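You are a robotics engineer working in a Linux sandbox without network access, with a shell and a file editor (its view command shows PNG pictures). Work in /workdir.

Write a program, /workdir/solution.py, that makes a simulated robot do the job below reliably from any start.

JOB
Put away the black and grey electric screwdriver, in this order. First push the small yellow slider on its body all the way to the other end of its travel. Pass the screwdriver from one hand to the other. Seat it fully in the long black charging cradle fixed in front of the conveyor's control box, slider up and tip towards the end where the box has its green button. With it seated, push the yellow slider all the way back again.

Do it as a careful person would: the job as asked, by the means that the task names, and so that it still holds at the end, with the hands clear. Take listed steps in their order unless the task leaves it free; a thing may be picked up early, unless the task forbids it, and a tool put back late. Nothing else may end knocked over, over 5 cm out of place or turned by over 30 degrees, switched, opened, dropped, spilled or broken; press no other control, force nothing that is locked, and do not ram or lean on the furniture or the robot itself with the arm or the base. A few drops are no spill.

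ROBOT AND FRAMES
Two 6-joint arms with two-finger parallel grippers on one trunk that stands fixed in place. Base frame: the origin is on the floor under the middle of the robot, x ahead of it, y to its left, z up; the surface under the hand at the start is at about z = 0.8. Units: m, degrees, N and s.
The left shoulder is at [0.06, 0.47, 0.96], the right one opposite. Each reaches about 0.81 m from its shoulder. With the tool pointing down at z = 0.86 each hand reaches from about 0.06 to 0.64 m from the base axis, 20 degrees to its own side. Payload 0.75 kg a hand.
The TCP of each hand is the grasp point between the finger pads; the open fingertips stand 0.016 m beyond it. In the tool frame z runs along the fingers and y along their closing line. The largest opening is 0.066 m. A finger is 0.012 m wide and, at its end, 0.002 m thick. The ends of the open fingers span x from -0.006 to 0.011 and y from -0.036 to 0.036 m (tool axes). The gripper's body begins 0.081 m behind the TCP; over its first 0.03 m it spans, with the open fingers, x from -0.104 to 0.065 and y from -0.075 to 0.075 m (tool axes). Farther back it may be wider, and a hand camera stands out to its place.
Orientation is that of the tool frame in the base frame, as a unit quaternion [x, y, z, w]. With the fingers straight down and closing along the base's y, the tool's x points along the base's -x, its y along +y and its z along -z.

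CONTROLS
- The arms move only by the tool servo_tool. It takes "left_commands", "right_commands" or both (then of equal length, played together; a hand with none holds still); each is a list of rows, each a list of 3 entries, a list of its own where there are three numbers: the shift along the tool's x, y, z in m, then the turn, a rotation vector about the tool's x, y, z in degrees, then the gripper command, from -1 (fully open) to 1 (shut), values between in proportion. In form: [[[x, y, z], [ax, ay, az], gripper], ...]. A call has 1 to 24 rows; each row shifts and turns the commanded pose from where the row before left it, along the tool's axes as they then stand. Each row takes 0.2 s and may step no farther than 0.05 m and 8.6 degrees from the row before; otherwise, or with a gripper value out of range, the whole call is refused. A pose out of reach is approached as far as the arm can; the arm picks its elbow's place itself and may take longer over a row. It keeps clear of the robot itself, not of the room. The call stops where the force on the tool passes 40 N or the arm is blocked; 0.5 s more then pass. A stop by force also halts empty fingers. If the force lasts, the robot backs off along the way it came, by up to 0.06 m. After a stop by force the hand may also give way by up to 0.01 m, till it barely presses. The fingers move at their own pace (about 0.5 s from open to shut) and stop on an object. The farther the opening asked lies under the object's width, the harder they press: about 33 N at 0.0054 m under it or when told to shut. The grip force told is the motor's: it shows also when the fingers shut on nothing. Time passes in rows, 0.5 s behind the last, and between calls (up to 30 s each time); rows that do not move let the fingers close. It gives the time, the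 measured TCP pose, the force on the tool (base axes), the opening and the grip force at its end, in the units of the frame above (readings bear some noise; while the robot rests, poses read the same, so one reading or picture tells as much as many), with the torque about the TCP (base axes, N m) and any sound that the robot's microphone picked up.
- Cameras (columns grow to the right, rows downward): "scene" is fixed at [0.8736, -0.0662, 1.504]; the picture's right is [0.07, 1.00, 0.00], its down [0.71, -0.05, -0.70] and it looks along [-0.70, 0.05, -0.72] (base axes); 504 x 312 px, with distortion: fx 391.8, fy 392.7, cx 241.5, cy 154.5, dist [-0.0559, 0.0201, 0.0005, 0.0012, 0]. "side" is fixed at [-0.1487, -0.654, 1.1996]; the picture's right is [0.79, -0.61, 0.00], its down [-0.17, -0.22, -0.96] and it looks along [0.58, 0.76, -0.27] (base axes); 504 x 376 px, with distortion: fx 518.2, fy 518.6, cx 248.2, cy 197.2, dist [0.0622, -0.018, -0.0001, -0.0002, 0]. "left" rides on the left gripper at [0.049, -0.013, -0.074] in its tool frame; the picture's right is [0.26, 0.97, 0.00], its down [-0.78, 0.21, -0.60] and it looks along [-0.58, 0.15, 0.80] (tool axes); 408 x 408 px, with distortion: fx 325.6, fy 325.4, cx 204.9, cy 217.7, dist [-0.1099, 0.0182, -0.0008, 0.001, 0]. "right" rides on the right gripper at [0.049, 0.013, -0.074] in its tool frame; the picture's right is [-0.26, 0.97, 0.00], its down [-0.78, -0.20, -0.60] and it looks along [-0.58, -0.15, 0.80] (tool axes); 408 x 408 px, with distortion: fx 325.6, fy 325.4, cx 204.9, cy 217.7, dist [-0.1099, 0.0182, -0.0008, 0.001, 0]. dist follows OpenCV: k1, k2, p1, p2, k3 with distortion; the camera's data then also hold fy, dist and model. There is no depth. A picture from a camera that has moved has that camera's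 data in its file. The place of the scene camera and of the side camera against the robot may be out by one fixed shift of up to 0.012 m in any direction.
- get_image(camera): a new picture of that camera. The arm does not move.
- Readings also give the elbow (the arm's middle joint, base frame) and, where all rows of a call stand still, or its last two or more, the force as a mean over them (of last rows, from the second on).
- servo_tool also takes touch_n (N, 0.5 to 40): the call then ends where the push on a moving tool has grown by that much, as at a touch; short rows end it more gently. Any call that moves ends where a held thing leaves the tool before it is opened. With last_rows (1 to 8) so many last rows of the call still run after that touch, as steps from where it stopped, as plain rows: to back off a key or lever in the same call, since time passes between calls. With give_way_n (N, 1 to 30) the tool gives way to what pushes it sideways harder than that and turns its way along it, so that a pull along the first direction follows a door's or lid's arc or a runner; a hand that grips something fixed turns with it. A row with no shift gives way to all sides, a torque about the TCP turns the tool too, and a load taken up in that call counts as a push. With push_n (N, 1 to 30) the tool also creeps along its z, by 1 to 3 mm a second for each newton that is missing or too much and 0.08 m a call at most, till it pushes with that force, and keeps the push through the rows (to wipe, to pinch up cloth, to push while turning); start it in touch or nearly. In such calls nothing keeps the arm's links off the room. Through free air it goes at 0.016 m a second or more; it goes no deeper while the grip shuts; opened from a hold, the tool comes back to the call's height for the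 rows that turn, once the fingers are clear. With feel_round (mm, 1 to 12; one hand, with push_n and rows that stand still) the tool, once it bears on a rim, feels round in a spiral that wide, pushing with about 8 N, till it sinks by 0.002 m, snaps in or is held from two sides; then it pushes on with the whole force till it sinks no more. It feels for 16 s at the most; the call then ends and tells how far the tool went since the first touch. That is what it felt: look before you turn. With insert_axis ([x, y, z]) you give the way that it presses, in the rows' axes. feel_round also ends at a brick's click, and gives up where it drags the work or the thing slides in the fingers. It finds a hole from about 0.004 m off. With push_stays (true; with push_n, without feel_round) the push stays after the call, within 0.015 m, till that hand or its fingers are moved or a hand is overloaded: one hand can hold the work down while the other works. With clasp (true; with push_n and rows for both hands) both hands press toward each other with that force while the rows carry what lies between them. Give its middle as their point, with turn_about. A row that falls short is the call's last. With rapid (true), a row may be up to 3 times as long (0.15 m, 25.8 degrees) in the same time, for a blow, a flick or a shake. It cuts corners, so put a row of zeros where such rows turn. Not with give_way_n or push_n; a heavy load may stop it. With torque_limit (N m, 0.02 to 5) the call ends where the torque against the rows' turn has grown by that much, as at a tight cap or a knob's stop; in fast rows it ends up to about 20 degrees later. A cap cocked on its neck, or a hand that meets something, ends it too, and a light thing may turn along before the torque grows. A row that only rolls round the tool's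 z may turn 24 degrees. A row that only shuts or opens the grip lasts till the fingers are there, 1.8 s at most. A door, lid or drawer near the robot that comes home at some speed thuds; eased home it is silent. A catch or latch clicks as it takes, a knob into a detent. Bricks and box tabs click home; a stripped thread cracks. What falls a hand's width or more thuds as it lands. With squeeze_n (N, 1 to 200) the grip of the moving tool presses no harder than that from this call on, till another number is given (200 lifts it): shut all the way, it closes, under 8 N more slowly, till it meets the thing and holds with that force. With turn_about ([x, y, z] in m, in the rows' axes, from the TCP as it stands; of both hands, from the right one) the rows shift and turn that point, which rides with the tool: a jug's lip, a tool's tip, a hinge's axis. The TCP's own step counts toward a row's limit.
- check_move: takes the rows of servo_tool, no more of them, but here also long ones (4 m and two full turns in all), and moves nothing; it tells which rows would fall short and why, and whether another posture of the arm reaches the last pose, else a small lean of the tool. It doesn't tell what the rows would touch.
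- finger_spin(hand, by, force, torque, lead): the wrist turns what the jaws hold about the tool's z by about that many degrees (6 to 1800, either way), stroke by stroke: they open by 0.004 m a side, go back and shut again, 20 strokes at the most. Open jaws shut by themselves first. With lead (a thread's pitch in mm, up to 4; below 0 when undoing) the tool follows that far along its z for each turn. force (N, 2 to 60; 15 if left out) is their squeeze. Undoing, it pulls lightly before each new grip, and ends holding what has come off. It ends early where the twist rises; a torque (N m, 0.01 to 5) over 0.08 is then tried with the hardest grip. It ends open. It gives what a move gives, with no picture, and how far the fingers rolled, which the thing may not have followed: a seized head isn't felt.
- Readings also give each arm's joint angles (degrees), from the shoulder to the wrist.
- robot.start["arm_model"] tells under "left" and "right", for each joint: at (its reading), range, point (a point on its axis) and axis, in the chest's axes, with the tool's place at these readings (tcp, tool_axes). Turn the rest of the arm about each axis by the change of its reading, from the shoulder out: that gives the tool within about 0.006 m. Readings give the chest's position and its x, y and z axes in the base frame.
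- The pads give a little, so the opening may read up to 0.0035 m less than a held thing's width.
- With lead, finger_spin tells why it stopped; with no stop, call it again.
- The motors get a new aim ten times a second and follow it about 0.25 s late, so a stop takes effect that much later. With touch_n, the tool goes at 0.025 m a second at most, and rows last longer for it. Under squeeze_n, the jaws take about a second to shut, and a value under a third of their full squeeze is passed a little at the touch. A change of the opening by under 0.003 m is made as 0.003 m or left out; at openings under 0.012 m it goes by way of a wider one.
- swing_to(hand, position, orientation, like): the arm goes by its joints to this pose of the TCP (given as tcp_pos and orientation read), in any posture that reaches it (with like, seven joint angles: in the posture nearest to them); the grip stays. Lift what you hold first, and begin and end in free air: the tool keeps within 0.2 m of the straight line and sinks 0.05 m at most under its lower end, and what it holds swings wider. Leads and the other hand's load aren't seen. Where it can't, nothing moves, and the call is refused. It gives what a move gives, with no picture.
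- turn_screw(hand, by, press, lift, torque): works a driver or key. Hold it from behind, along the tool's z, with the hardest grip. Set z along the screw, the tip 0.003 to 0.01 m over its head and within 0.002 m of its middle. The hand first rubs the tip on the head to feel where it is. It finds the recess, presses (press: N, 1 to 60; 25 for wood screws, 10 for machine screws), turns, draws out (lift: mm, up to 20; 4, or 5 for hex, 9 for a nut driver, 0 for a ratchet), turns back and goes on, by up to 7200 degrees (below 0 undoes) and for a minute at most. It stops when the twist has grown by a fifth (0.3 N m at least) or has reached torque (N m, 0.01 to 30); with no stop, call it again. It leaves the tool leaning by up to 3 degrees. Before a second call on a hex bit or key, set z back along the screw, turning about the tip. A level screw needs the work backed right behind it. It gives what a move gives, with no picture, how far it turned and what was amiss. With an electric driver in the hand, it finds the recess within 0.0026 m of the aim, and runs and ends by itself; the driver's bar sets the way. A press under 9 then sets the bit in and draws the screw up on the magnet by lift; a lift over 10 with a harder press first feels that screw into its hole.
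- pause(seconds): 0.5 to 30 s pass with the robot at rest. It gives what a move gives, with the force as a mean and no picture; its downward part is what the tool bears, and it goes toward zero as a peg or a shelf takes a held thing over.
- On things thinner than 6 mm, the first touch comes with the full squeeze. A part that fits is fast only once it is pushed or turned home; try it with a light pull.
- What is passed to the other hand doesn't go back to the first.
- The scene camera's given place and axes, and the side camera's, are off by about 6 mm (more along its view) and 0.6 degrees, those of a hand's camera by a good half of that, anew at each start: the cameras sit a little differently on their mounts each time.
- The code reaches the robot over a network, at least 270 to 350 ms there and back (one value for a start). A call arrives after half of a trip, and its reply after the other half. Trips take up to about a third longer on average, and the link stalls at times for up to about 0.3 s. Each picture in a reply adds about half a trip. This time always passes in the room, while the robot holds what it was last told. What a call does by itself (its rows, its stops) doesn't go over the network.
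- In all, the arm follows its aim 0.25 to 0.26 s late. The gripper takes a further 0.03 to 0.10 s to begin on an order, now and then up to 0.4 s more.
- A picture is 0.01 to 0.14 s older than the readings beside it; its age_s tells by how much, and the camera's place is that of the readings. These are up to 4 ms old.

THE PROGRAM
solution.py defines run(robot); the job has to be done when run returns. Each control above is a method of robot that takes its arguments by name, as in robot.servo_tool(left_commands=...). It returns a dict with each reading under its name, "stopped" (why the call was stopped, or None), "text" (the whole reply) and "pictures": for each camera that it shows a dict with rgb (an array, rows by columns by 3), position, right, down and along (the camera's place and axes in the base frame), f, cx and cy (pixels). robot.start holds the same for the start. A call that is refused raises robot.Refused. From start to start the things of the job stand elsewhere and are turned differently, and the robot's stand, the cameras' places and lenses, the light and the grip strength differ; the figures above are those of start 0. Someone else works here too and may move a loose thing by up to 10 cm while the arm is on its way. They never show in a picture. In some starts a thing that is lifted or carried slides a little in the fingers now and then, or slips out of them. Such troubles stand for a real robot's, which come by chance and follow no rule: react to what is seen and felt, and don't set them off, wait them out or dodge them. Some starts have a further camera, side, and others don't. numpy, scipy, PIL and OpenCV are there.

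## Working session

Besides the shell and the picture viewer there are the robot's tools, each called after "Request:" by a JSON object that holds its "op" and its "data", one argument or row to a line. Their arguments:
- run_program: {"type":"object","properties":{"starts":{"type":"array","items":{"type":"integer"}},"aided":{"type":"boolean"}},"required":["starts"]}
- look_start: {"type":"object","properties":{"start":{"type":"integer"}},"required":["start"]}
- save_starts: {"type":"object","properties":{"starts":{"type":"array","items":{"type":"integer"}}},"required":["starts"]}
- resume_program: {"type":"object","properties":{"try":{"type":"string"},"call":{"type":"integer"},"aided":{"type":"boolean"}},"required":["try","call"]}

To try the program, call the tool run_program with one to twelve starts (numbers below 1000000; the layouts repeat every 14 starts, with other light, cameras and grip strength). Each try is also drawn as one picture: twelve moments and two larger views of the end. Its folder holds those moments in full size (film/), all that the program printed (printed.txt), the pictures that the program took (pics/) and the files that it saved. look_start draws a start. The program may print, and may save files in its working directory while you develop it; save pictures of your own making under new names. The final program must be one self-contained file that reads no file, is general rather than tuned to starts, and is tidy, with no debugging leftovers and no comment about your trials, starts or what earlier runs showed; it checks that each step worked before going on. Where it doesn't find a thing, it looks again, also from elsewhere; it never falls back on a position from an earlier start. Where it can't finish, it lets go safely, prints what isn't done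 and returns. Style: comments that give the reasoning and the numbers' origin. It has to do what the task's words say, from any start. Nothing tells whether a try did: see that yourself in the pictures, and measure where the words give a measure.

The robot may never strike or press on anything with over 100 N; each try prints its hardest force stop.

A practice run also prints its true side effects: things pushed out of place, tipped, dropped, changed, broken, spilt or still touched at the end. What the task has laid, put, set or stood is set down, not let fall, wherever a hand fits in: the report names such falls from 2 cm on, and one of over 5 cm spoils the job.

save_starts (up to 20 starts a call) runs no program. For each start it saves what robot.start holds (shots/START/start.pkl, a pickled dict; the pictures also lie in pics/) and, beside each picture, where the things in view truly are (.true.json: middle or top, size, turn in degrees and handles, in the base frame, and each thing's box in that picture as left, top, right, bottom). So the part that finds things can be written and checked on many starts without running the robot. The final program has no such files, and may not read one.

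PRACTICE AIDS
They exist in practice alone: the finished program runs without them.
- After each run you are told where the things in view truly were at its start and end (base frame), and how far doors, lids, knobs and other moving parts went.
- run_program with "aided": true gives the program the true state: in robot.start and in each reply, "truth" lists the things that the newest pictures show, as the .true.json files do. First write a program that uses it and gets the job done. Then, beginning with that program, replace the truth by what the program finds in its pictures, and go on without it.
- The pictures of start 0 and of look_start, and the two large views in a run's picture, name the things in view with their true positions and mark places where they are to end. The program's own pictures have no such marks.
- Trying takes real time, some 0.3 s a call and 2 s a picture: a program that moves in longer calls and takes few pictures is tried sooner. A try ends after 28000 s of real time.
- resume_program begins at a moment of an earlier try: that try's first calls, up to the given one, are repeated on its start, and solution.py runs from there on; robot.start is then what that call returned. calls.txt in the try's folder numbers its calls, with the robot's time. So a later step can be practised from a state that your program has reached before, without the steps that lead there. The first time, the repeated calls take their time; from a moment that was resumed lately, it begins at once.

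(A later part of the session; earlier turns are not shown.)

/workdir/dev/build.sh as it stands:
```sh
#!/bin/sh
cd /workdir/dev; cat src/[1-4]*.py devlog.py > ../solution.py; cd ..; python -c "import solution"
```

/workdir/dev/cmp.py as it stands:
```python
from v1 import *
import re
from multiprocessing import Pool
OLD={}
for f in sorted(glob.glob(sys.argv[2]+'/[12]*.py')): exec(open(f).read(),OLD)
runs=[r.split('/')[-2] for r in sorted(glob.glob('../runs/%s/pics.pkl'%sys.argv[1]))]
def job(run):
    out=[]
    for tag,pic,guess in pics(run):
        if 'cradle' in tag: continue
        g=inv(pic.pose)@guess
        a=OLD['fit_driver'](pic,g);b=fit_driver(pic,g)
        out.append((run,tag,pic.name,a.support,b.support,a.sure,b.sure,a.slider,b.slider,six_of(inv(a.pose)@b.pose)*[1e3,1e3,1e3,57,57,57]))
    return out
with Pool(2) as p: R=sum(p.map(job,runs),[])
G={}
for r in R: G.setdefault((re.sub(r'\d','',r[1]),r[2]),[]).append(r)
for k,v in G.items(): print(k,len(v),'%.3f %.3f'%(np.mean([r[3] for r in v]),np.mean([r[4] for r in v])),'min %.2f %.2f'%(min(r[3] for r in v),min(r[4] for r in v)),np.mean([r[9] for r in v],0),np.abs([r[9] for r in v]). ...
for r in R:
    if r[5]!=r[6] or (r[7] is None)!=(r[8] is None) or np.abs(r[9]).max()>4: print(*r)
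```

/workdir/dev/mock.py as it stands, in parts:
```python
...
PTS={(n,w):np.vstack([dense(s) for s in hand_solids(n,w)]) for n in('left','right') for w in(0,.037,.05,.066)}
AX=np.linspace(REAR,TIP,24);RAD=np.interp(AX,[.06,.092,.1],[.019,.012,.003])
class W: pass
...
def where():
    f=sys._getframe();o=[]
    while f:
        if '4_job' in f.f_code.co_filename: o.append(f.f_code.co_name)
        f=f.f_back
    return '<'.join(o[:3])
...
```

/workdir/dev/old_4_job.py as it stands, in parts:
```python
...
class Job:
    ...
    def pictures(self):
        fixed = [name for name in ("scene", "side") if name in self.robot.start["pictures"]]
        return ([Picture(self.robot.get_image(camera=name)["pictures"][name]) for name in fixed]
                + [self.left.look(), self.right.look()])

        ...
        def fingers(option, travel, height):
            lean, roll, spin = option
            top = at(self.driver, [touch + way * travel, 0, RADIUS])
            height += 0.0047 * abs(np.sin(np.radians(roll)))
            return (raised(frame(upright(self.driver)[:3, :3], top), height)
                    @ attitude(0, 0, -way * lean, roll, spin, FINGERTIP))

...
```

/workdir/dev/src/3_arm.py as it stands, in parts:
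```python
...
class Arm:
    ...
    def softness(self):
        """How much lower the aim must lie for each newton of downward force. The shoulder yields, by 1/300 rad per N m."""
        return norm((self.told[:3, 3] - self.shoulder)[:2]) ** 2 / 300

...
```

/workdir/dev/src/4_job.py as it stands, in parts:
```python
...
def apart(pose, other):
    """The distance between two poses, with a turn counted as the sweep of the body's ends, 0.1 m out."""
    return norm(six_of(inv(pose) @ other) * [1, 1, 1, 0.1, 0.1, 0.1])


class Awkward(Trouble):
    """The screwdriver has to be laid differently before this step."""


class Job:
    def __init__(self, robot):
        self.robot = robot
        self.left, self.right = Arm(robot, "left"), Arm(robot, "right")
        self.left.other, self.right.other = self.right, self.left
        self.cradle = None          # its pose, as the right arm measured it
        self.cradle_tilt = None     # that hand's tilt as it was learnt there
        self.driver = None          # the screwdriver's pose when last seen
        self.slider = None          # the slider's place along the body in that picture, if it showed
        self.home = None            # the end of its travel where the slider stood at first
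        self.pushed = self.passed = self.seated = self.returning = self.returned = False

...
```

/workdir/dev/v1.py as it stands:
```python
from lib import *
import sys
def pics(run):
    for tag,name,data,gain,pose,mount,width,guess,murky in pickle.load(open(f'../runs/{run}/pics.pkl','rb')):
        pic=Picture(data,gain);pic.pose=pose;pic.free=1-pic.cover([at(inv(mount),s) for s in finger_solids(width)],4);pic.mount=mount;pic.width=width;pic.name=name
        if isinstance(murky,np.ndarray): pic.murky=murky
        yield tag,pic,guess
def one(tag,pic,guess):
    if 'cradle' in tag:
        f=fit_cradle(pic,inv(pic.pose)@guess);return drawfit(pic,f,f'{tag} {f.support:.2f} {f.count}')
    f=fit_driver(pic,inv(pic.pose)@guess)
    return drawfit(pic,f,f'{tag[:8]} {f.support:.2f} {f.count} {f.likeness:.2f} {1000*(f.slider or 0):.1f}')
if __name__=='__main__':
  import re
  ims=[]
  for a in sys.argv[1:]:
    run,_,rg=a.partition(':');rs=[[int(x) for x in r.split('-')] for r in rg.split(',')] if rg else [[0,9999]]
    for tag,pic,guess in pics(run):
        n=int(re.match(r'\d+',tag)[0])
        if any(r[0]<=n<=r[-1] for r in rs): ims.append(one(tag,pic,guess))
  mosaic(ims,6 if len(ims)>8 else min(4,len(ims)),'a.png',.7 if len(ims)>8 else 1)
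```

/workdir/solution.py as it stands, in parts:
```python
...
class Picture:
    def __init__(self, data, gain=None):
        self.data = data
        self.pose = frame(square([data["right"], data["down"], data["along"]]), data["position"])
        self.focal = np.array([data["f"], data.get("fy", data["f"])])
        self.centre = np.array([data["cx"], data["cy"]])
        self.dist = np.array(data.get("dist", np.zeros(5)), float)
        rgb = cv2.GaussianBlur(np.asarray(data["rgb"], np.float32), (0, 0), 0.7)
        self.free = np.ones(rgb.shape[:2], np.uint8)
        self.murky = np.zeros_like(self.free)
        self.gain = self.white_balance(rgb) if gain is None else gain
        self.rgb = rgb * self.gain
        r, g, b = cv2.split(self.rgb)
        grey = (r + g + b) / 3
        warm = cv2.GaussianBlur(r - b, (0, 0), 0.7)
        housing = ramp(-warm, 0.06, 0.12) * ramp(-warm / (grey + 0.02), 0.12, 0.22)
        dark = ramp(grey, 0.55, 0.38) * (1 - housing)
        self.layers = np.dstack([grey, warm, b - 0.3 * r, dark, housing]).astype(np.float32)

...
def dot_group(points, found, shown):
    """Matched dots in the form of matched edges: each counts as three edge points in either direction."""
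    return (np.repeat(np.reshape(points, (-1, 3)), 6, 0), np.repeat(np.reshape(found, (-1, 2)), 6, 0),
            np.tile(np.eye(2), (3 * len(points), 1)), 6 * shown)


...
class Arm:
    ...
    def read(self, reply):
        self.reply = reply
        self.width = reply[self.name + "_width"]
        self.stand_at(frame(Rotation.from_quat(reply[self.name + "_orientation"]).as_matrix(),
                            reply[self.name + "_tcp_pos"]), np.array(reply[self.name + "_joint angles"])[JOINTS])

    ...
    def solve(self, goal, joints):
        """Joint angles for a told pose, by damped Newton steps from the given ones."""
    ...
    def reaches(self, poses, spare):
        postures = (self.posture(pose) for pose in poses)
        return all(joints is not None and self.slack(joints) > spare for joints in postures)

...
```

```bash
cd /workdir/dev; rm -rf src_bak; cp -r src src_bak
cat > src/1_base.py <<'E'
"""Put the electric screwdriver away in its charging cradle.

The left hand pushes the slider over, picks the screwdriver up and passes it to the right hand,
which seats it and pushes the slider back.

The arms are soft and their readings are off by millimetres and degrees, so each step is aimed with
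the camera of the hand that does it: a model of the thing is fitted to the picture's edges, which
places it against that hand's own fingers. The same fit checks each step afterwards. Whatever goes
wrong raises Trouble; the hands then set the screwdriver down, look for it anew and go on from there.

Poses are 4 x 4 matrices, lengths are in m, and angles in degrees unless they belong to a rotation vector.
"""
from functools import partial
from itertools import product

import cv2
import numpy as np
from scipy.ndimage import gaussian_filter1d
from scipy.spatial.transform import Rotation

X, Y, Z = np.eye(3)
TABLE = 0.8

# The screwdriver, as triangulated from hand-camera pictures. Its frame lies in the middle of the body,
# with x towards the tip and z through the slider. Along x come the black handle, the grey housing
# from the seam to its shoulder, and the metal nose.
RADIUS = 0.019
REAR, SEAM, SHOULDER, NOSE = -0.092, 0.006, 0.064, 0.092
SLIDER_FRONT, TRAVEL = 0.037, 0.009
SLIDER_REAR = SLIDER_FRONT - TRAVEL
SLIDER_HALF, SLIDER_TOP = 0.0047, 0.0243

# The gripper, from the robot's description.
OPEN = 0.066
WRIST = 0.2                                 # from the TCP back to the wrist joint
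FINGERTIP = np.array([0.003, 0.0, 0.016])   # between the ends of the fingers, in the tool frame


class Trouble(Exception):
    """A step could not be done."""


class Awkward(Trouble):
    """The screwdriver has to be laid differently before this step."""


def other_end(end):
    return SLIDER_REAR if end == SLIDER_FRONT else SLIDER_FRONT


# ---------------------------------------------------------------- geometry

def norm(v):
    return np.linalg.norm(v, axis=-1)


def unit(v):
    return v / np.maximum(np.linalg.norm(v, axis=-1, keepdims=True), 1e-12)


def ramp(value, zero, one):
    """A soft threshold: 0 at `zero`, 1 at `one`."""
    return np.clip((value - zero) / (one - zero), 0, 1)


def frame(rotation, place):
    pose = np.eye(4)
    pose[:3, :3], pose[:3, 3] = rotation, place
    return pose


def shift(vector):
    return frame(np.eye(3), vector)


def turn(axis, degrees):
    return nudge(np.r_[0, 0, 0, np.radians(degrees) * axis])


def nudge(six):
    """The pose made of a shift (m) and a rotation vector (rad)."""
    return frame(cv2.Rodrigues(np.array(six[3:6], float))[0], six[:3])


def six_of(pose):
    """The shift and the rotation vector of a pose."""
    return np.r_[pose[:3, 3], Rotation.from_matrix(pose[:3, :3]).as_rotvec()]


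def inv(pose):
    return frame(pose[:3, :3].T, -pose[:3, :3].T @ pose[:3, 3])


def at(pose, points):
    """Where points given in a pose's own frame lie."""
    return np.asarray(points) @ pose[:3, :3].T + pose[:3, 3]


def square(axes):
    """The rotation nearest to three rounded axes."""
    u, _, v = np.linalg.svd(np.column_stack(axes))
    return u @ v


def heading(vector):
    return np.degrees(np.arctan2(vector[1], vector[0]))


def wrap(degrees):
    return (degrees + 180) % 360 - 180


def upright(pose):
    """The pose turned about its x axis until its z points as nearly up as it can."""
    across = unit(np.cross(Z, pose[:3, 0]))
    return frame(np.column_stack([pose[:3, 0], across, np.cross(pose[:3, 0], across)]), pose[:3, 3])


def roll_of(pose):
    return np.degrees(np.arctan2(pose[2, 1], pose[2, 2]))


def slope_of(pose):
    return np.degrees(np.arcsin(np.clip(pose[2, 0], -1, 1)))


def box(xs, ys, zs):
    """Every combination of the three lists: a box's corners, or a grid."""
    return np.array(list(product(xs, ys, zs)))


def rings(*stations):
    """Points round the x axis at each (x, radius)."""
    angle = np.linspace(0, 2 * np.pi, 48, endpoint=False)
    return np.vstack([np.column_stack([x + 0 * angle, r * np.sin(angle), r * np.cos(angle)]) for x, r in stations])


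def jacobian(function, x):
    """A function's value and its slopes, by finite differences."""
    here = function(x)
    return here, np.column_stack([(function(x + step) - here) / 1e-6 for step in np.eye(len(x)) * 1e-6])
E
cat > src/2_vision.py <<'E'


# ---------------------------------------------------------------- pictures

GREY, WARM, BLUE, DARK, HOUSING = range(5)      # the layers of a Picture


class Picture:
    """A picture with its camera's model, and with colours scaled so that the bare table is about 1."""

    def __init__(self, data, gain=None):
        self.data = data    #DEV
        self.pose = frame(square([data["right"], data["down"], data["along"]]), data["position"])
        self.focal = np.array([data["f"], data.get("fy", data["f"])])
        self.centre = np.array([data["cx"], data["cy"]])
        self.dist = np.array(data.get("dist", np.zeros(5)), float)
        rgb = cv2.GaussianBlur(np.asarray(data["rgb"], np.float32), (0, 0), 0.7)
        self.free = np.ones(rgb.shape[:2], np.uint8)    # pixels that the fingers do not hide
        self.murky = np.zeros_like(self.free)           # pixels where black would lie on black
        self.gain = self.white_balance(rgb) if gain is None else gain
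        self.rgb = rgb * self.gain
        r, g, b = cv2.split(self.rgb)
        grey = (r + g + b) / 3
        warm = cv2.GaussianBlur(r - b, (0, 0), 0.7)
        # The housing's grey is bluish, which tells it from shadows. Black parts are under 0.4 of the table.
        housing = ramp(-warm, 0.06, 0.12) * ramp(-warm / (grey + 0.02), 0.12, 0.22)
        dark = ramp(grey, 0.55, 0.38) * (1 - housing)
        self.layers = np.dstack([grey, warm, b - 0.3 * r, dark, housing]).astype(np.float32)

    def white_balance(self, rgb):
        """Gains that undo the camera's brightness and cast, judged by the faintly beige table before the robot."""
        uv = self.project(at(inv(self.pose), box(np.arange(0.28, 0.5, 0.01), np.arange(-0.3, 0.5, 0.01), [TABLE])))
        colours = sample(rgb, uv[self.shows(uv)])
        if len(colours) < 30 or np.percentile(colours.mean(1), 85) < 110:       # that part is out of view or hidden
            colours = rgb[::8, ::8].reshape(-1, 3)
        light = colours[colours.mean(1) >= 0.85 * np.percentile(colours.mean(1), 90)]
        return (np.array([1.04, 1.0, 0.96]) / np.median(light, 0)).astype(np.float32)

    def project(self, points):
        """Pixels of points in the camera's frame. The distortion is capped far out, where it would fold back."""
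        xy = points[..., :2] / np.maximum(points[..., 2:], 1e-3)
        x, y = xy[..., 0], xy[..., 1]
        k1, k2, p1, p2, k3 = self.dist
        r2 = np.minimum(x * x + y * y, 1.5)
        radial = 1 + r2 * (k1 + r2 * (k2 + r2 * k3))
        bent = np.stack([x * radial + 2 * p1 * x * y + p2 * (r2 + 2 * x * x),
                         y * radial + 2 * p2 * x * y + p1 * (r2 + 2 * y * y)], -1)
        return bent * self.focal + self.centre

    def ray(self, uv):
        """A pixel's direction in the camera's frame."""
        xy = (np.asarray(uv, float) - self.centre) / self.focal
        return unit(np.r_[cv2.undistortPoints(xy.reshape(1, 1, 2), np.eye(3), self.dist).ravel(), 1])

    def on_level(self, uv, height):
        """The point at this height, in the base frame, that a pixel shows."""
        way = self.pose[:3, :3] @ self.ray(uv)
        return self.pose[:3, 3] + way * (height - self.pose[2, 3]) / min(way[2], -0.02)

    def shows(self, uv):
        """Which pixels lie in the picture and are not hidden."""
        size = np.array(self.free.shape[::-1])
        inside = ((uv > 3) & (uv < size - 4)).all(-1)
        cell = np.clip(np.rint(uv), 0, size - 1).astype(int)
        return inside & (self.free[cell[..., 1], cell[..., 0]] > 0)

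    def cover(self, solids, margin):
        """A mask of convex solids given in the camera's frame, widened by `margin` pixels."""
        mask = np.zeros_like(self.free)
        for solid in solids:
            uv = self.project(outline(solid, np.eye(4), 0.03)[0])
            if len(uv) > 2:
                cv2.fillPoly(mask, [np.rint(np.clip(uv, -5000, 5000)).astype(np.int32)], 1)
        return cv2.dilate(mask, cv2.getStructuringElement(cv2.MORPH_ELLIPSE, (2 * margin + 1,) * 2))


def sample(image, uv):
    """An image's values between its pixels."""
    u = np.clip(uv[..., 0], 0, image.shape[1] - 1.001)
    v = np.clip(uv[..., 1], 0, image.shape[0] - 1.001)
    col, row = u.astype(int), v.astype(int)
    u, v = (u - col, v - row) if image.ndim == 2 else ((u - col)[..., None], (v - row)[..., None])
    return ((image[row, col] * (1 - u) + image[row, col + 1] * u) * (1 - v)
            + (image[row + 1, col] * (1 - u) + image[row + 1, col + 1] * u) * v)


def blobs(mask, least):
    """The centre and the area of each patch of at least so many pixels."""
    _, _, stats, centres = cv2.connectedComponentsWithStats(mask.astype(np.uint8))
    return [(centre, stat[4]) for centre, stat in zip(centres[1:], stats[1:]) if stat[4] >= least]


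def outline(solid, pose, step=0.012):
    """Points and tangents, in its own frame, along the outline of a convex solid at `pose` before a camera.

    They are `step` rad apart as the camera sees them: 0.012 is four pixels of a hand's camera.
    """
    seen = at(pose, solid)
    ahead = seen[:, 2] > 0.012
    if ahead.sum() < 3:
        return np.zeros((0, 3)), np.zeros((0, 3))
    solid, seen = solid[ahead], seen[ahead]
    flat = (seen[:, :2] / seen[:, 2:]).astype(np.float32)
    hull = cv2.convexHull(flat, returnPoints=False)[:, 0]
    hull = np.r_[hull, hull[0]]
    length = np.r_[0, np.cumsum(norm(np.diff(flat[hull], axis=0).astype(float)))]
    marks = np.arange(0, length[-1] - 1e-9, step)
    side = np.searchsorted(length, marks, "right") - 1
    a, b = hull[side], hull[side + 1]
    part = (marks - length[side]) / (length[side + 1] - length[side])
    part = part / seen[b, 2] / (part / seen[b, 2] + (1 - part) / seen[a, 2])    # undoes the foreshortening
    return solid[a] + (solid[b] - solid[a]) * part[:, None], unit(solid[b] - solid[a])


def find_edges(picture, pose, points, tangents, cues, reach):
    """Match points on a model's edges with the picture's edges, up to `reach` pixels across them.

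    `cues` lists (layer, weight) for the layers that rise outward over the edge. Gives the matched
    points, their pixels, the edges' normals there, and how many points were in view at all.
    """
    uv = picture.project(at(pose, points))
    normal = unit(picture.project(at(pose, points + 1e-4 * tangents)) - uv)[:, ::-1] * [1, -1]
    steps = np.arange(-reach - 2, reach + 2.1, 0.5)
    line = uv[:, None] + normal[:, None] * steps[:, None]
    along = (normal[:, ::-1] * [1, -1])[:, None]
    values = sum(sample(picture.layers, line + k * along) for k in (-1.3, 0, 1.3)) / 3
    slope = 2 * gaussian_filter1d(values, 2, axis=1, order=1)
    rise = np.max([weight * slope[..., layer] for layer, weight in cues], 0)
    crest = (rise >= np.roll(rise, 1, 1)) & (rise >= np.roll(rise, -1, 1)) & picture.shows(line)
    best = (rise * crest * (1 - 0.3 * np.abs(steps) / reach))[:, 3:-3].argmax(1) + 3    # near ones are favoured
    before, peak, after = (rise[np.arange(len(uv)), best + k] for k in (-1, 0, 1))
    offset = steps[best] + 0.25 * (before - after) / np.minimum(before - 2 * peak + after, -1e-9)
    shown = picture.shows(uv)
    good = shown & (peak > 0.014) & (peak >= np.maximum(before, after))     # grain and soft shadows rise by less
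    return points[good], (uv + normal * offset[:, None])[good], normal[good], shown.sum()


class Fit:
    """A model's pose before the camera, fitted to a picture with ever shorter reaches.

    `spread` is how far the guess may be off (m, rad) and `match` pairs the model with the picture.
    `count` is how many edge points end within a pixel of the model, and `support` their share of those in view.
    """

    def __init__(self, picture, guess, spread, match, reaches):
        x = np.zeros(6)
        prior = np.diag(np.asarray(spread, float) ** -2)
        self.pose, self.support, self.count = guess, 0.0, 0
        for reach in reaches:
            groups = match(guess @ nudge(x), reach)
            points, found, normal = (np.vstack([group[k] for group in groups]) for k in range(3))
            if len(points) < 12:
                return

            def misses(six):
                return ((picture.project(at(guess @ nudge(six), points)) - found) * normal).sum(1)

            for _ in range(5):
                miss, slope = jacobian(misses, x)
                trust = 1 / (1 + (4 * miss / reach) ** 2) / max(1, reach / 4) ** 2     # false matches count little
                weight = slope.T @ (slope * trust[:, None])
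                x -= np.linalg.solve(weight + prior, slope.T @ (trust * miss) + prior @ x)
        self.pose = guess @ nudge(x)
        self.found, self.miss = found, misses(x)    #DEV
        self.count = int((np.abs(misses(x)) < 1.0).sum())
        self.support = self.count / sum(group[3] for group in groups)


# ---------------------------------------------------------------- the fingers

# Their corners and edges are triangulated from the hands' own cameras, in the tool frame with y counted from the pad.

def finger_solids(width):
    corners = np.array([[-0.0015, -0.0003, 0.016], [0.008, -0.0003, 0.016], [0.008, 0.0022, 0.016],
                        [0.0205, 0.024, -0.04], [-0.0206, 0.024, -0.04], [-0.031, 0.0075, -0.07],
                        [0.0, 0.036, -0.07]])
    return [(corners + Y * width / 2) * [1, side, 1] for side in (-1, 1)]


def finger_edges(width):
    """Points and tangents on the end, the inner edge and the outer edge of both fingers."""
    edges = [([0.007, -0.00025, 0.016], [-0.0015, -0.00025, 0.016], 7),
             ([-0.0015, -0.00025, 0.016], [-0.01376, 0.003, -0.02], 14),
             ([0.01248, 0.00988, -0.004], [0.0081, 0.00213, 0.016], 12)]
    points, tangents = [], []
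    for side in (-1, 1):
        for start, end, count in edges:
            start, end = (np.array([start, end]) + Y * width / 2) * [1, side, 1]
            points += [start + (end - start) * part for part in np.linspace(0.15, 0.85, count)]
            tangents += [unit(start - end) * side] * count
    return np.array(points), np.array(tangents)


def fit_mount(picture, mount, width):
    """Fit the tool's pose before its own camera to the dark fingers.

    The camera's told place is off by about 3 mm, more than the cradle forgives. Shifts of up to three
    times that are tried for the best contrast along the fingers' edges, and the best one is refined.
    """
    points, tangents = finger_edges(width)
    tool = inv(mount)
    normal = unit(picture.project(at(tool, points + 1e-4 * tangents)) - picture.project(at(tool, points)))
    normal = normal[:, ::-1] * [1, -1]
    across = np.arange(-0.009, 0.0091, 0.00075)
    shifts = box(across, across, [-0.008, -0.004, 0, 0.004, 0.008])
    uv = picture.project(at(tool, points) + shifts[:, None])
    level = np.log(picture.layers[..., GREY] + 0.05)
    score = np.minimum(sample(level, uv + 3 * normal) - sample(level, uv - 3 * normal), 0.6).sum(1)
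    return Fit(picture, shift(shifts[score.argmax()]) @ tool, [0.004] * 3 + [0.006] * 3,
               lambda pose, reach: [find_edges(picture, pose, points, tangents, [(GREY, 0.5)], reach)], (8, 4, 3))


# ---------------------------------------------------------------- the screwdriver

SOLE = [-0.0114, 0.0114]        # the flat strip on which it lies
HANDLE = np.vstack([rings((REAR, 0.0173), (-0.0865, RADIUS), (SEAM, RADIUS)), box([-0.08, SEAM], SOLE, [-RADIUS])])
BARREL = np.vstack([rings((SEAM, 0.0188), (0.0545, 0.0188), (SHOULDER, 0.0172)), box([SEAM, 0.052], SOLE, [-RADIUS])])
SLIDER = box([-SLIDER_HALF, SLIDER_HALF], [-SLIDER_HALF, SLIDER_HALF], [0.0186, SLIDER_TOP])


def driver_likeness(picture, centres, axes):
    """Scores of up to 1 for poses before the camera: a black handle, then a grey housing, and neither around them."""
    def look(layer, stations, sides):
        middle = centres[:, None] + axes[:, None] * np.array(stations)[:, None]
        across = unit(np.cross(axes[:, None], middle))
        facing = np.cross(axes[:, None], across)
        uv = picture.project(np.concatenate(
            [middle + side * across + facing * np.sqrt(max(RADIUS ** 2 - side ** 2, 0)) for side in sides], 1))
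        return np.where(picture.shows(uv), sample(picture.layers[..., layer], uv), 0.5).mean(1)

    grip, barrel = [-0.085, -0.065, -0.045, -0.025, -0.012, -0.002], [0.012, 0.02, 0.046, 0.058]
    nose, rear, behind = [0.074, 0.082], [-0.09, -0.086], [-0.094, -0.098]
    within, beside = [-0.014, 0, 0.014], [-0.025, 0.025]
    return (2 * look(DARK, grip, within) + 3 * look(HOUSING, barrel, within) - look(DARK, grip + barrel, beside)
            - look(HOUSING, barrel, beside) - look(HOUSING, nose, within) - 0.5 * look(DARK, nose, [0])
            + 0.5 * (look(DARK, rear, within) - look(DARK, behind, within) - 0.5)) / 5


def spot_driver(picture):
    """The score and rough pose of the likeliest screwdriver on the table.

    Every heading is tried about each housing-coloured patch of 2 to 80 cm2 within the arms' reach.
    """
    best = (0.0, None)
    to_camera = inv(picture.pose)
    mask = cv2.morphologyEx(((picture.layers[..., HOUSING] > 0.5) & (picture.free > 0)).astype(np.uint8),
                            cv2.MORPH_CLOSE, np.ones((5, 5)))
    yaw, along, across = box(np.radians(np.arange(0, 360, 5)), np.arange(0.015, 0.056, 0.008), [-0.006, 0, 0.006]).T
    axes = np.column_stack([np.cos(yaw), np.sin(yaw), 0 * yaw]) @ to_camera[:3, :3].T
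    for uv, area in blobs(mask, 12):
        seed = picture.on_level(uv, TABLE + RADIUS)
        seen = at(to_camera, seed)
        size = area * (seen[2] / picture.focal[0]) ** 2
        if not (0.12 < seed[0] < 0.72 and abs(seed[1]) < 0.62 and 2e-4 < size < 8e-3):
            continue
        for deeper in (0, -0.02, 0.02):
            centres = (seen + deeper * unit(seen) - axes * along[:, None]
                       + np.cross(to_camera[:3, 2], axes) * across[:, None])
            score = driver_likeness(picture, centres, axes)
            k = score.argmax()
            if score[k] > best[0]:
                best = (score[k], shift(at(picture.pose, centres[k])) @ turn(Z, np.degrees(yaw[k])))
    return best


def match_driver(picture, pose, reach, rough):
    """Match the outlines of handle and housing, and the housing's two rims.

    `rough` goes by the colour masks, which are less exact than brightness but have fewer false edges.
    """
    points, tangents = outline(HANDLE, pose)
    keep = (points[:, 0] < SEAM - 0.002) & (sample(picture.murky, picture.project(at(pose, points))) < 0.5)
    groups = [find_edges(picture, pose, points[keep], tangents[keep],
                         [(DARK, -0.2)] if rough else [(GREY, 0.5)], reach)]
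    points, tangents = outline(BARREL, pose)
    label = (np.abs(points[:, 0] - 0.0305) < 0.0185) & (points[:, 1] > 0.016)      # white, so it leaves no outline
    keep = (points[:, 0] > SEAM + 0.002) & (points[:, 0] < SHOULDER - 0.002) & ~label
    groups.append(find_edges(picture, pose, points[keep], tangents[keep],
                             [(HOUSING, -0.2)] if rough else [(GREY, 0.5), (WARM, 1)], reach))
    eye = inv(pose)[:3, 3]
    for station, radius, cues in ((SEAM, RADIUS, [(HOUSING, 0.2)] if rough else [(BLUE, 0.7)]),
                                  (SHOULDER, 0.0172, [(HOUSING, -0.2)] if rough else [(WARM, 1)])):
        points = rings((station, radius))
        outward = unit(points * [0, 1, 1])
        keep = (outward * unit(eye - points)).sum(1) > 0.2
        groups.append(find_edges(picture, pose, points[keep], np.cross(X, outward[keep]), cues, reach))
    return groups


def fit_slider(picture, pose):
    """The slider's place along the body and its roll about it, from the yellow patch on the housing.

    The place is None unless the patch has the slider's size; a partly hidden one still gives a rough roll.
    """
    yellow = picture.layers[..., WARM] * (picture.rgb[..., 1] > 0.5 * picture.rgb[..., 0])     # warm, but not red
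    near = picture.cover([at(pose, rings((0.02, 0.027), (0.045, 0.027)))], 1) > 0
    peak = (yellow * near).max()
    if peak < 0.35:     # the table's own warmth is about 0.1
        return None, 0
    uv, area = max(blobs(near & (yellow > 0.4 * peak), 1), key=lambda blob: blob[1])

    def shape(x):
        corners = picture.project(at(pose @ nudge([x[0], 0, 0, x[1], 0, 0]), SLIDER))
        moments = cv2.moments(cv2.convexHull(corners.astype(np.float32)))
        size = max(moments["m00"], 1e-6)
        return np.array([moments["m10"], moments["m01"]]) / size - uv, size

    eye = inv(pose)[:3, 3]
    facing = np.arctan2(-eye[1], eye[2])
    x = np.array([SLIDER_FRONT - TRAVEL / 2, facing])
    for _ in range(10):
        miss = shape(x)[0]
        slope = np.column_stack([(shape(x + step)[0] - miss) / norm(step) for step in np.diag([3e-4, 0.015])])
        x -= np.clip(np.linalg.lstsq(slope, miss, rcond=None)[0], [-0.005, -0.3], [0.005, 0.3])
        x[1] = np.clip(x[1], facing - 1.4, facing + 1.4)    # it stays on the side that the camera sees
    miss, expected = shape(x)
    whole = norm(miss) < 1.5 and 0.7 < area / expected < 1.35
    return x[0] if whole else None, wrap(np.degrees(x[1]))


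def fit_driver(picture, guess):
    """Fit the screwdriver within about 15 mm and 9 degrees of a guess; the Fit also tells `slider` and `sure`."""
    def refine(start, rough_over=6):
        return Fit(picture, start, (0.015, 0.015, 0.015, 0.001, 0.08, 0.1),     # an outline hardly tells the roll
                   lambda pose, reach: match_driver(picture, pose, reach, reach > rough_over), (16, 12, 8, 5, 3, 3))

    def best(*fits):
        return max(fits, key=lambda fit: fit.count * fit.support)

    way = unit(at(guess, 0.02 * X))
    across = unit(np.cross(guess[:3, 0], way))
    along, aside, swung = box(np.arange(-0.016, 0.0161, 0.004), np.arange(-0.015, 0.0151, 0.003),
                              np.arange(-0.15, 0.151, 0.05)).T
    axes = unit(guess[:3, 0] + swung[:, None] * across)
    centres = guess[:3, 3] + along[:, None] * guess[:3, 0] + aside[:, None] * across
    k = (driver_likeness(picture, centres, axes) - np.hypot(along, aside) - 0.1 * np.abs(swung)).argmax()
    likely = frame(cv2.Rodrigues(np.cross(guess[:3, 0], axes[k]))[0] @ guess[:3, :3], centres[k])
    fit = best(refine(guess), refine(likely), refine(shift(-0.012 * way) @ likely))
    fit = best(fit, refine(fit.pose, np.inf))       # the colour masks may take a deep shadow for the handle
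    slider, roll = fit_slider(picture, fit.pose)
    if abs(roll) > 30:      # it lies on its side, so its sole widens the outline
        fit = best(refine(fit.pose @ turn(X, roll), np.inf), refine(likely @ turn(X, roll)))
        slider, roll = fit_slider(picture, fit.pose)
    fit.likeness = driver_likeness(picture, fit.pose[None, :3, 3], fit.pose[None, :3, 0])[0]    #DEV
    fit.slider, fit.pose = slider, fit.pose @ turn(X, roll if slider else 0)
    fit.sure = fit.count > 35 and fit.support > (0.4 if slider else 0.6)    # a slider in its place is evidence, too
    return fit


# ---------------------------------------------------------------- the cradle

# As triangulated from hand-camera pictures. Its frame lies on the plate, under the middle of the
# seated screwdriver, with x towards the end with the green button.
PLATE_ENDS, PLATE_SIDE, PLATE_HEIGHT = np.array([-0.1244, 0.0744]), 0.0297, 0.012
PLATE = np.vstack([box(PLATE_ENDS, [-PLATE_SIDE, PLATE_SIDE], [-0.0099, -0.0017]),
                   box([-0.1226, 0.0726], [-0.0279, 0.0279], [-PLATE_HEIGHT, 0])])      # its edges are chamfered
POSTS = [box([x - 0.008, x + 0.008], [0.0205 * side, 0.029 * side], [0, 0.02])
         for x in (-0.0745, 0.035) for side in (-1, 1)]
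END_WALL = box([-0.108, -0.102], [-0.021, 0.021], [0, 0.026])
SCREWS = box([-0.1161, 0.0658], [-0.0217, 0.0217], [0.001])
CONTACTS = box([-0.0649], [-0.007, 0.007], [0.0004])
BUTTON_HEIGHT = 0.067


def cradle_likeness(picture, centres, axes, up):
    """Scores of up to 1 for poses before the camera: a dark plate with lighter ground at its sides and ends."""
    sideways = np.cross(up, axes)

    def dark(points):
        uv = picture.project(centres[:, None] + axes[:, None] * points[:, :1] + sideways[:, None] * points[:, 1:2]
                             + up * points[:, 2:])
        return np.where(picture.shows(uv), sample(ramp(picture.layers[..., GREY], 0.55, 0.4), uv), 0.5).mean(1)

    inner, outer = PLATE_ENDS + [0.005, -0.005], PLATE_ENDS - [0.01, -0.01]
    length = np.linspace(*inner, 10)
    return (0.7 * (dark(box(length, [-0.024, 0, 0.024], [0])) - dark(box(length, [-0.039, 0.039], [-0.006])))
            + 0.3 * (dark(box(inner, [-0.01, 0.01], [0])) - dark(box(outer, [-0.02, 0, 0.02], [-0.006]))))


def spot_cradle(picture):
    """The score and rough pose of the likeliest cradle.

    The control box shows as a green and a red button, about 2 cm wide and 47 mm apart. The cradle
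    is sought on the robot's side of them, heading from red to green as the screwdriver's tip must.
    """
    r, g, b = cv2.split(picture.rgb)
    to_camera = inv(picture.pose)

    def buttons(mask):
        places = []
        for uv, area in blobs(cv2.morphologyEx(mask.astype(np.uint8), cv2.MORPH_OPEN, np.ones((3, 3))), 15):
            place = picture.on_level(uv, TABLE + BUTTON_HEIGHT)
            if 1.5e-4 < area * (at(to_camera, place)[2] / picture.focal[0]) ** 2 < 1e-3:
                places.append(place)
        return places

    best = (0.0, None)
    along, out, swung = box(np.arange(-0.04, 0.041, 0.004), np.arange(0.047, 0.1, 0.004),
                            np.radians(np.arange(-8, 8.1, 2))).T
    for green, red in product(buttons((g > 1.6 * r) & (g > 1.3 * b) & (g > 0.35)),
                              buttons((r > 1.8 * g) & (r > 1.8 * b) & (r > 0.45))):
        if not 0.035 < norm(green - red) < 0.06:
            continue
        way = unit(green - red)
        front = np.cross(Z, way) * np.sign(np.cross(Z, way) @ -green)
        centres = green - (BUTTON_HEIGHT - PLATE_HEIGHT) * Z + along[:, None] * way + out[:, None] * front
        axes = unit(way + swung[:, None] * front)
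        score = cradle_likeness(picture, at(to_camera, centres), axes @ to_camera[:3, :3].T, to_camera[:3, 2])
        k = score.argmax()
        if score[k] > best[0]:
            best = (score[k], shift(centres[k]) @ turn(Z, heading(axes[k])))
    return best


def dot_group(points, found, shown):
    """Matched dots in the form of matched edges: each counts as three edge points in either direction."""
    return (np.repeat(np.reshape(points, (-1, 3)), 6, 0), np.repeat(np.reshape(found, (-1, 2)), 6, 0),
            np.tile(np.eye(2), (3 * len(points), 1)), 6 * shown)


def find_screws(picture, pose, reach):
    """Match the plate's four screw heads: each is the brightest small spot within `reach` pixels."""
    used, found = [], []
    uvs = picture.project(at(pose, SCREWS))
    shown = picture.shows(uvs)
    for point, uv in zip(SCREWS[shown], uvs[shown]):
        sigma = max(0.8, 0.0015 * picture.focal[0] / at(pose, point)[2])
        half = int(reach + 4 * sigma + 2)
        patch = cv2.getRectSubPix(picture.layers[..., GREY].copy(), (2 * half + 1,) * 2, tuple(map(float, uv)))
        disc = cv2.getStructuringElement(cv2.MORPH_ELLIPSE, (2 * int(2.5 * sigma + 1) + 1,) * 2)
        patch = cv2.GaussianBlur(cv2.morphologyEx(patch, cv2.MORPH_TOPHAT, disc), (0, 0), sigma)
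        inner = patch[half - reach:half + reach + 1, half - reach:half + reach + 1]
        row, col = np.array(np.unravel_index(inner.argmax(), inner.shape)) + half - reach
        near = patch[row - 1:row + 2, col - 1:col + 2]
        if near[1, 1] > 0.06 and near[1, 1] == near.max():
            fine = [0.5 * (a - c) / min(a - 2 * b + c, -1e-9) for a, b, c in (near[1], near[:, 1])]
            used.append(point)
            found.append(uv + [col - half, row - half] + fine)
    return dot_group(used, found, shown.sum())


def match_cradle(picture, pose, reach):
    """Match the plate's outline where the posts do not stand before it and, once that is close, its screws."""
    free = picture.free
    picture.free = free & (1 - picture.cover([at(pose, solid) for solid in POSTS + [END_WALL]], 3))
    points, tangents = outline(PLATE, pose, 0.02)
    # The rounded corners are left out, and so is the label in the middle of the side that faces the robot.
    straight = ((np.abs(points[:, 1]) < PLATE_SIDE - 0.006)
                | ((np.abs(points[:, :1] - PLATE_ENDS).min(1) > 0.006)
                   & ((points[:, 1] < 0) | (np.abs(points[:, 0] + 0.02) > 0.025))))
    groups = [find_edges(picture, pose, points[straight], tangents[straight], [(GREY, 0.5)], reach)]
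    if reach < 10:
        groups.append(find_screws(picture, pose, reach))
    picture.free = free
    return groups


def fit_cradle(picture, guess):
    """Fit the empty cradle within about 30 mm and 9 degrees of a guess, or give None.

    Other dark things and shadows lie close by, so the fit is tied to the two gold charging contacts.
    """
    span = np.arange(-0.032, 0.0321, 0.004)
    along, aside, swung = box(span, span, np.radians(np.arange(-9, 9.1, 3))).T
    centres = np.vstack([at(guess, np.column_stack([along, aside, 0 * along + up])) for up in (-0.012, 0, 0.012)])
    axes = np.tile(unit(guess[:3, 0] + swung[:, None] * guess[:3, 1]), (3, 1))
    k = cradle_likeness(picture, centres, axes, guess[:3, 2]).argmax()
    guess = frame(np.column_stack([axes[k], np.cross(guess[:3, 2], axes[k]), guess[:3, 2]]), centres[k])
    on_plate = picture.cover([at(guess, PLATE)], 0) & picture.free
    gold = [uv for uv, _ in blobs(on_plate & (picture.layers[..., WARM] > 0.2), 12)]
    expected = picture.project(at(guess, CONTACTS))
    gap = expected[1] - expected[0]
    pairs = [(a, b) for a in gold for b in gold if norm(b - a - gap) < 0.35 * norm(gap)]
    if not pairs:
        return None
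    pair = min(pairs, key=lambda pair: norm(pair - expected).sum())
    contacts = at(guess, CONTACTS.mean(0))
    guess = shift(norm(contacts) * picture.ray(np.mean(pair, 0)) - contacts) @ guess
    fit = Fit(picture, guess, (0.015, 0.015, 0.015, 0.06, 0.06, 0.08),
              lambda pose, reach: match_cradle(picture, pose, reach) + [dot_group(CONTACTS, pair, 2)],
              (18, 14, 9, 6, 4, 3, 3))
    fit.sure = fit.support > 0.55 and norm(picture.project(at(fit.pose, CONTACTS)) - pair).max() < 3
    return fit
E
python - <<'E'
s=open('src/4_job.py').read()
s=s.replace('''class Awkward(Trouble):
    """The screwdriver has to be laid differently before this step."""


class Job:
''','''class Job:
    """What is known of the things, and which steps are done."""

''')
open('src/4_job.py','w').write(s)
E
sed -i 's/^AX=np.linspace(REAR,TIP,24)/AX=np.linspace(REAR,.143,24)/' mock.py
cat > release.sh <<'E'
#!/bin/sh
cd /workdir/dev; cat src/[1-4]*.py | grep -vE '^\s*(trace|keep_picture)\(|#DEV' > ../solution.py; cd ..; python -c "import solution"; grep -nE 'trace|truth|show\(|keep_picture|likeness =' solution.py; awk 'length>120{print FILENAME": "FNR" long"}' solution.py; wc solution.py
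E
chmod +x release.sh; ./release.sh; python -m pyflakes ../solution.py 2>&1 | head
python cmp.py '017_start2[89]' src_bak | tail -14; python v1.py 017_start28:1-22
```

```text
solution.py: 695 long
 1345  8343 65801 solution.py
python3.13: No module named pyflakes
('search', 'left') 3 0.792 0.792 min 0.42 0.42 [0. 0. 0. 0. 0. 0.] [0. 0. 0. 0. 0. 0.]
('hover', 'left') 6 0.987 0.987 min 0.97 0.97 [0. 0. 0. 0. 0. 0.] [0. 0. 0. 0. 0. 0.]
('push_slider', 'left') 4 0.876 0.876 min 0.85 0.85 [0. 0. 0. 0. 0. 0.] [0. 0. 0. 0. 0. 0.]
('pick', 'left') 2 0.986 0.986 min 0.99 0.99 [0. 0. 0. 0. 0. 0.] [0. 0. 0. 0. 0. 0.]
('take_hold', 'left') 2 0.627 0.627 min 0.58 0.58 [0. 0. 0. 0. 0. 0.] [0. 0. 0. 0. 0. 0.]
('check_hold', 'left') 2 0.695 0.695 min 0.68 0.68 [0. 0. 0. 0. 0. 0.] [0. 0. 0. 0. 0. 0.]
('hand_over', 'right') 6 0.910 0.910 min 0.88 0.88 [0. 0. 0. 0. 0. 0.] [0. 0. 0. 0. 0. 0.]
('take_hold', 'right') 2 0.849 0.849 min 0.84 0.84 [0. 0. 0. 0. 0. 0.] [0. 0. 0. 0. 0. 0.]
('check_hold', 'right') 4 0.950 0.950 min 0.95 0.95 [0. 0. 0. 0. 0. 0.] [0. 0. 0. 0. 0. 0.]
('check_seat', 'right') 4 0.978 0.978 min 0.96 0.96 [0. 0. 0. 0. 0. 0.] [0. 0. 0. 0. 0. 0.]
('hover', 'right') 2 0.896 0.896 min 0.89 0.89 [0. 0. 0. 0. 0. 0.] [0. 0. 0. 0. 0. 0.]
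('push_slider', 'right') 4 0.875 0.875 min 0.81 0.81 [0. 0. 0. 0. 0. 0.] [0. 0. 0. 0. 0. 0.]
```

View /workdir/view/a.png

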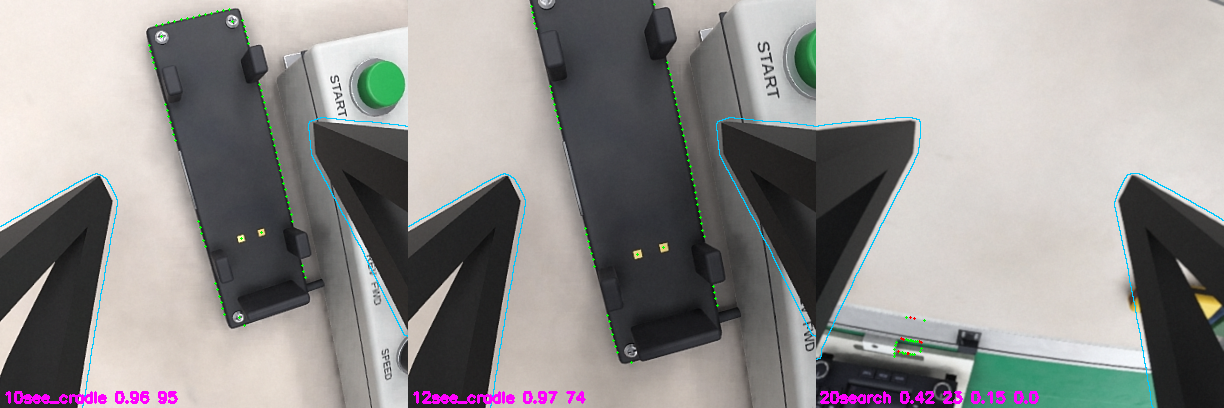

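```bash
cd /workdir/dev; sed -n 695p ../solution.py; grep -h -A1 ' peer ' ../runs/01*/trace.txt | grep -v '^--' | paste - - | awk '{s=0; for(i=1;i<=NF;i++) if($i ~ /\]$/ && s==0){s=$(i+1); k=i}; print s, $(k+3), $(k+5)}' | sort -n | awk '{printf "%s:%s/%s ",substr($1,1,4),$2,substr($3,1,4)}' | cut -c1-900; python - <<'E'
s=open('src/3_arm.py').read()
s=s.replace('''"""How much lower the aim must lie for each newton of downward force. The shoulder yields, by 1/300 rad per N m."""''','''"""How much lower the aim must lie for each newton of pressure. The shoulder yields by 1/300 rad per N m."""''')
open('src/3_arm.py','w').write(s)
E
./build.sh
```

```text
        """How much lower the aim must lie for each newton of downward force. The shoulder yields, by 1/300 rad per N m."""
shor:-0.08/mm shor:-0.3/mm shor:-0.3/mm shor:-0.48/mm shor:-0.49/mm shor:-0.5/mm shor:-0.54/mm shor:-0.71/mm shor:-2.07/mm shor:-2.87/mm shor:0.05/0.36 shor:0.24/] shor:0.66/mm 0.27:play/12 0.31:unsure/18 0.40:unsure/26 0.43:see/OK 0.43:see/OK 0.43:see/OK 0.45:see/OK 0.45:see/OK 0.51:see/OK 0.56:see/OK 0.56:see/OK 0.56:see/OK 0.57:play/27 0.57:play/28 0.58:see/OK 0.58:play/28 0.60:see/OK 0.61:see/OK 0.61:see/OK 0.62:see/OK 0.63:see/OK 0.64:play/28 0.64:play/28 0.65:see/OK 0.65:see/OK 0.66:see/OK 0.67:play/27 0.67:play/28 0.67:play/28 0.68:play/27 0.69:play/27 0.69:play/27 0.69:play/28 0.70:see/OK 0.70:play/28 0.70:play/27 0.70:see/OK 0.70:play/28 0.71:play/28 0.71:play/30 0.71:see/OK 0.71:play/26 0.71:play/27 0.71:see/OK 0.72:play/27 0.72:see/OK 0.72:play/27 0.72:play/28 0.72:play/28 0.72:see/OK 0.72:play/28 0.72:see/OK 0.73:see/OK 0.73:play/29 0.73:play/28 0.73:play/28 0.73:play/29 0.73
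```

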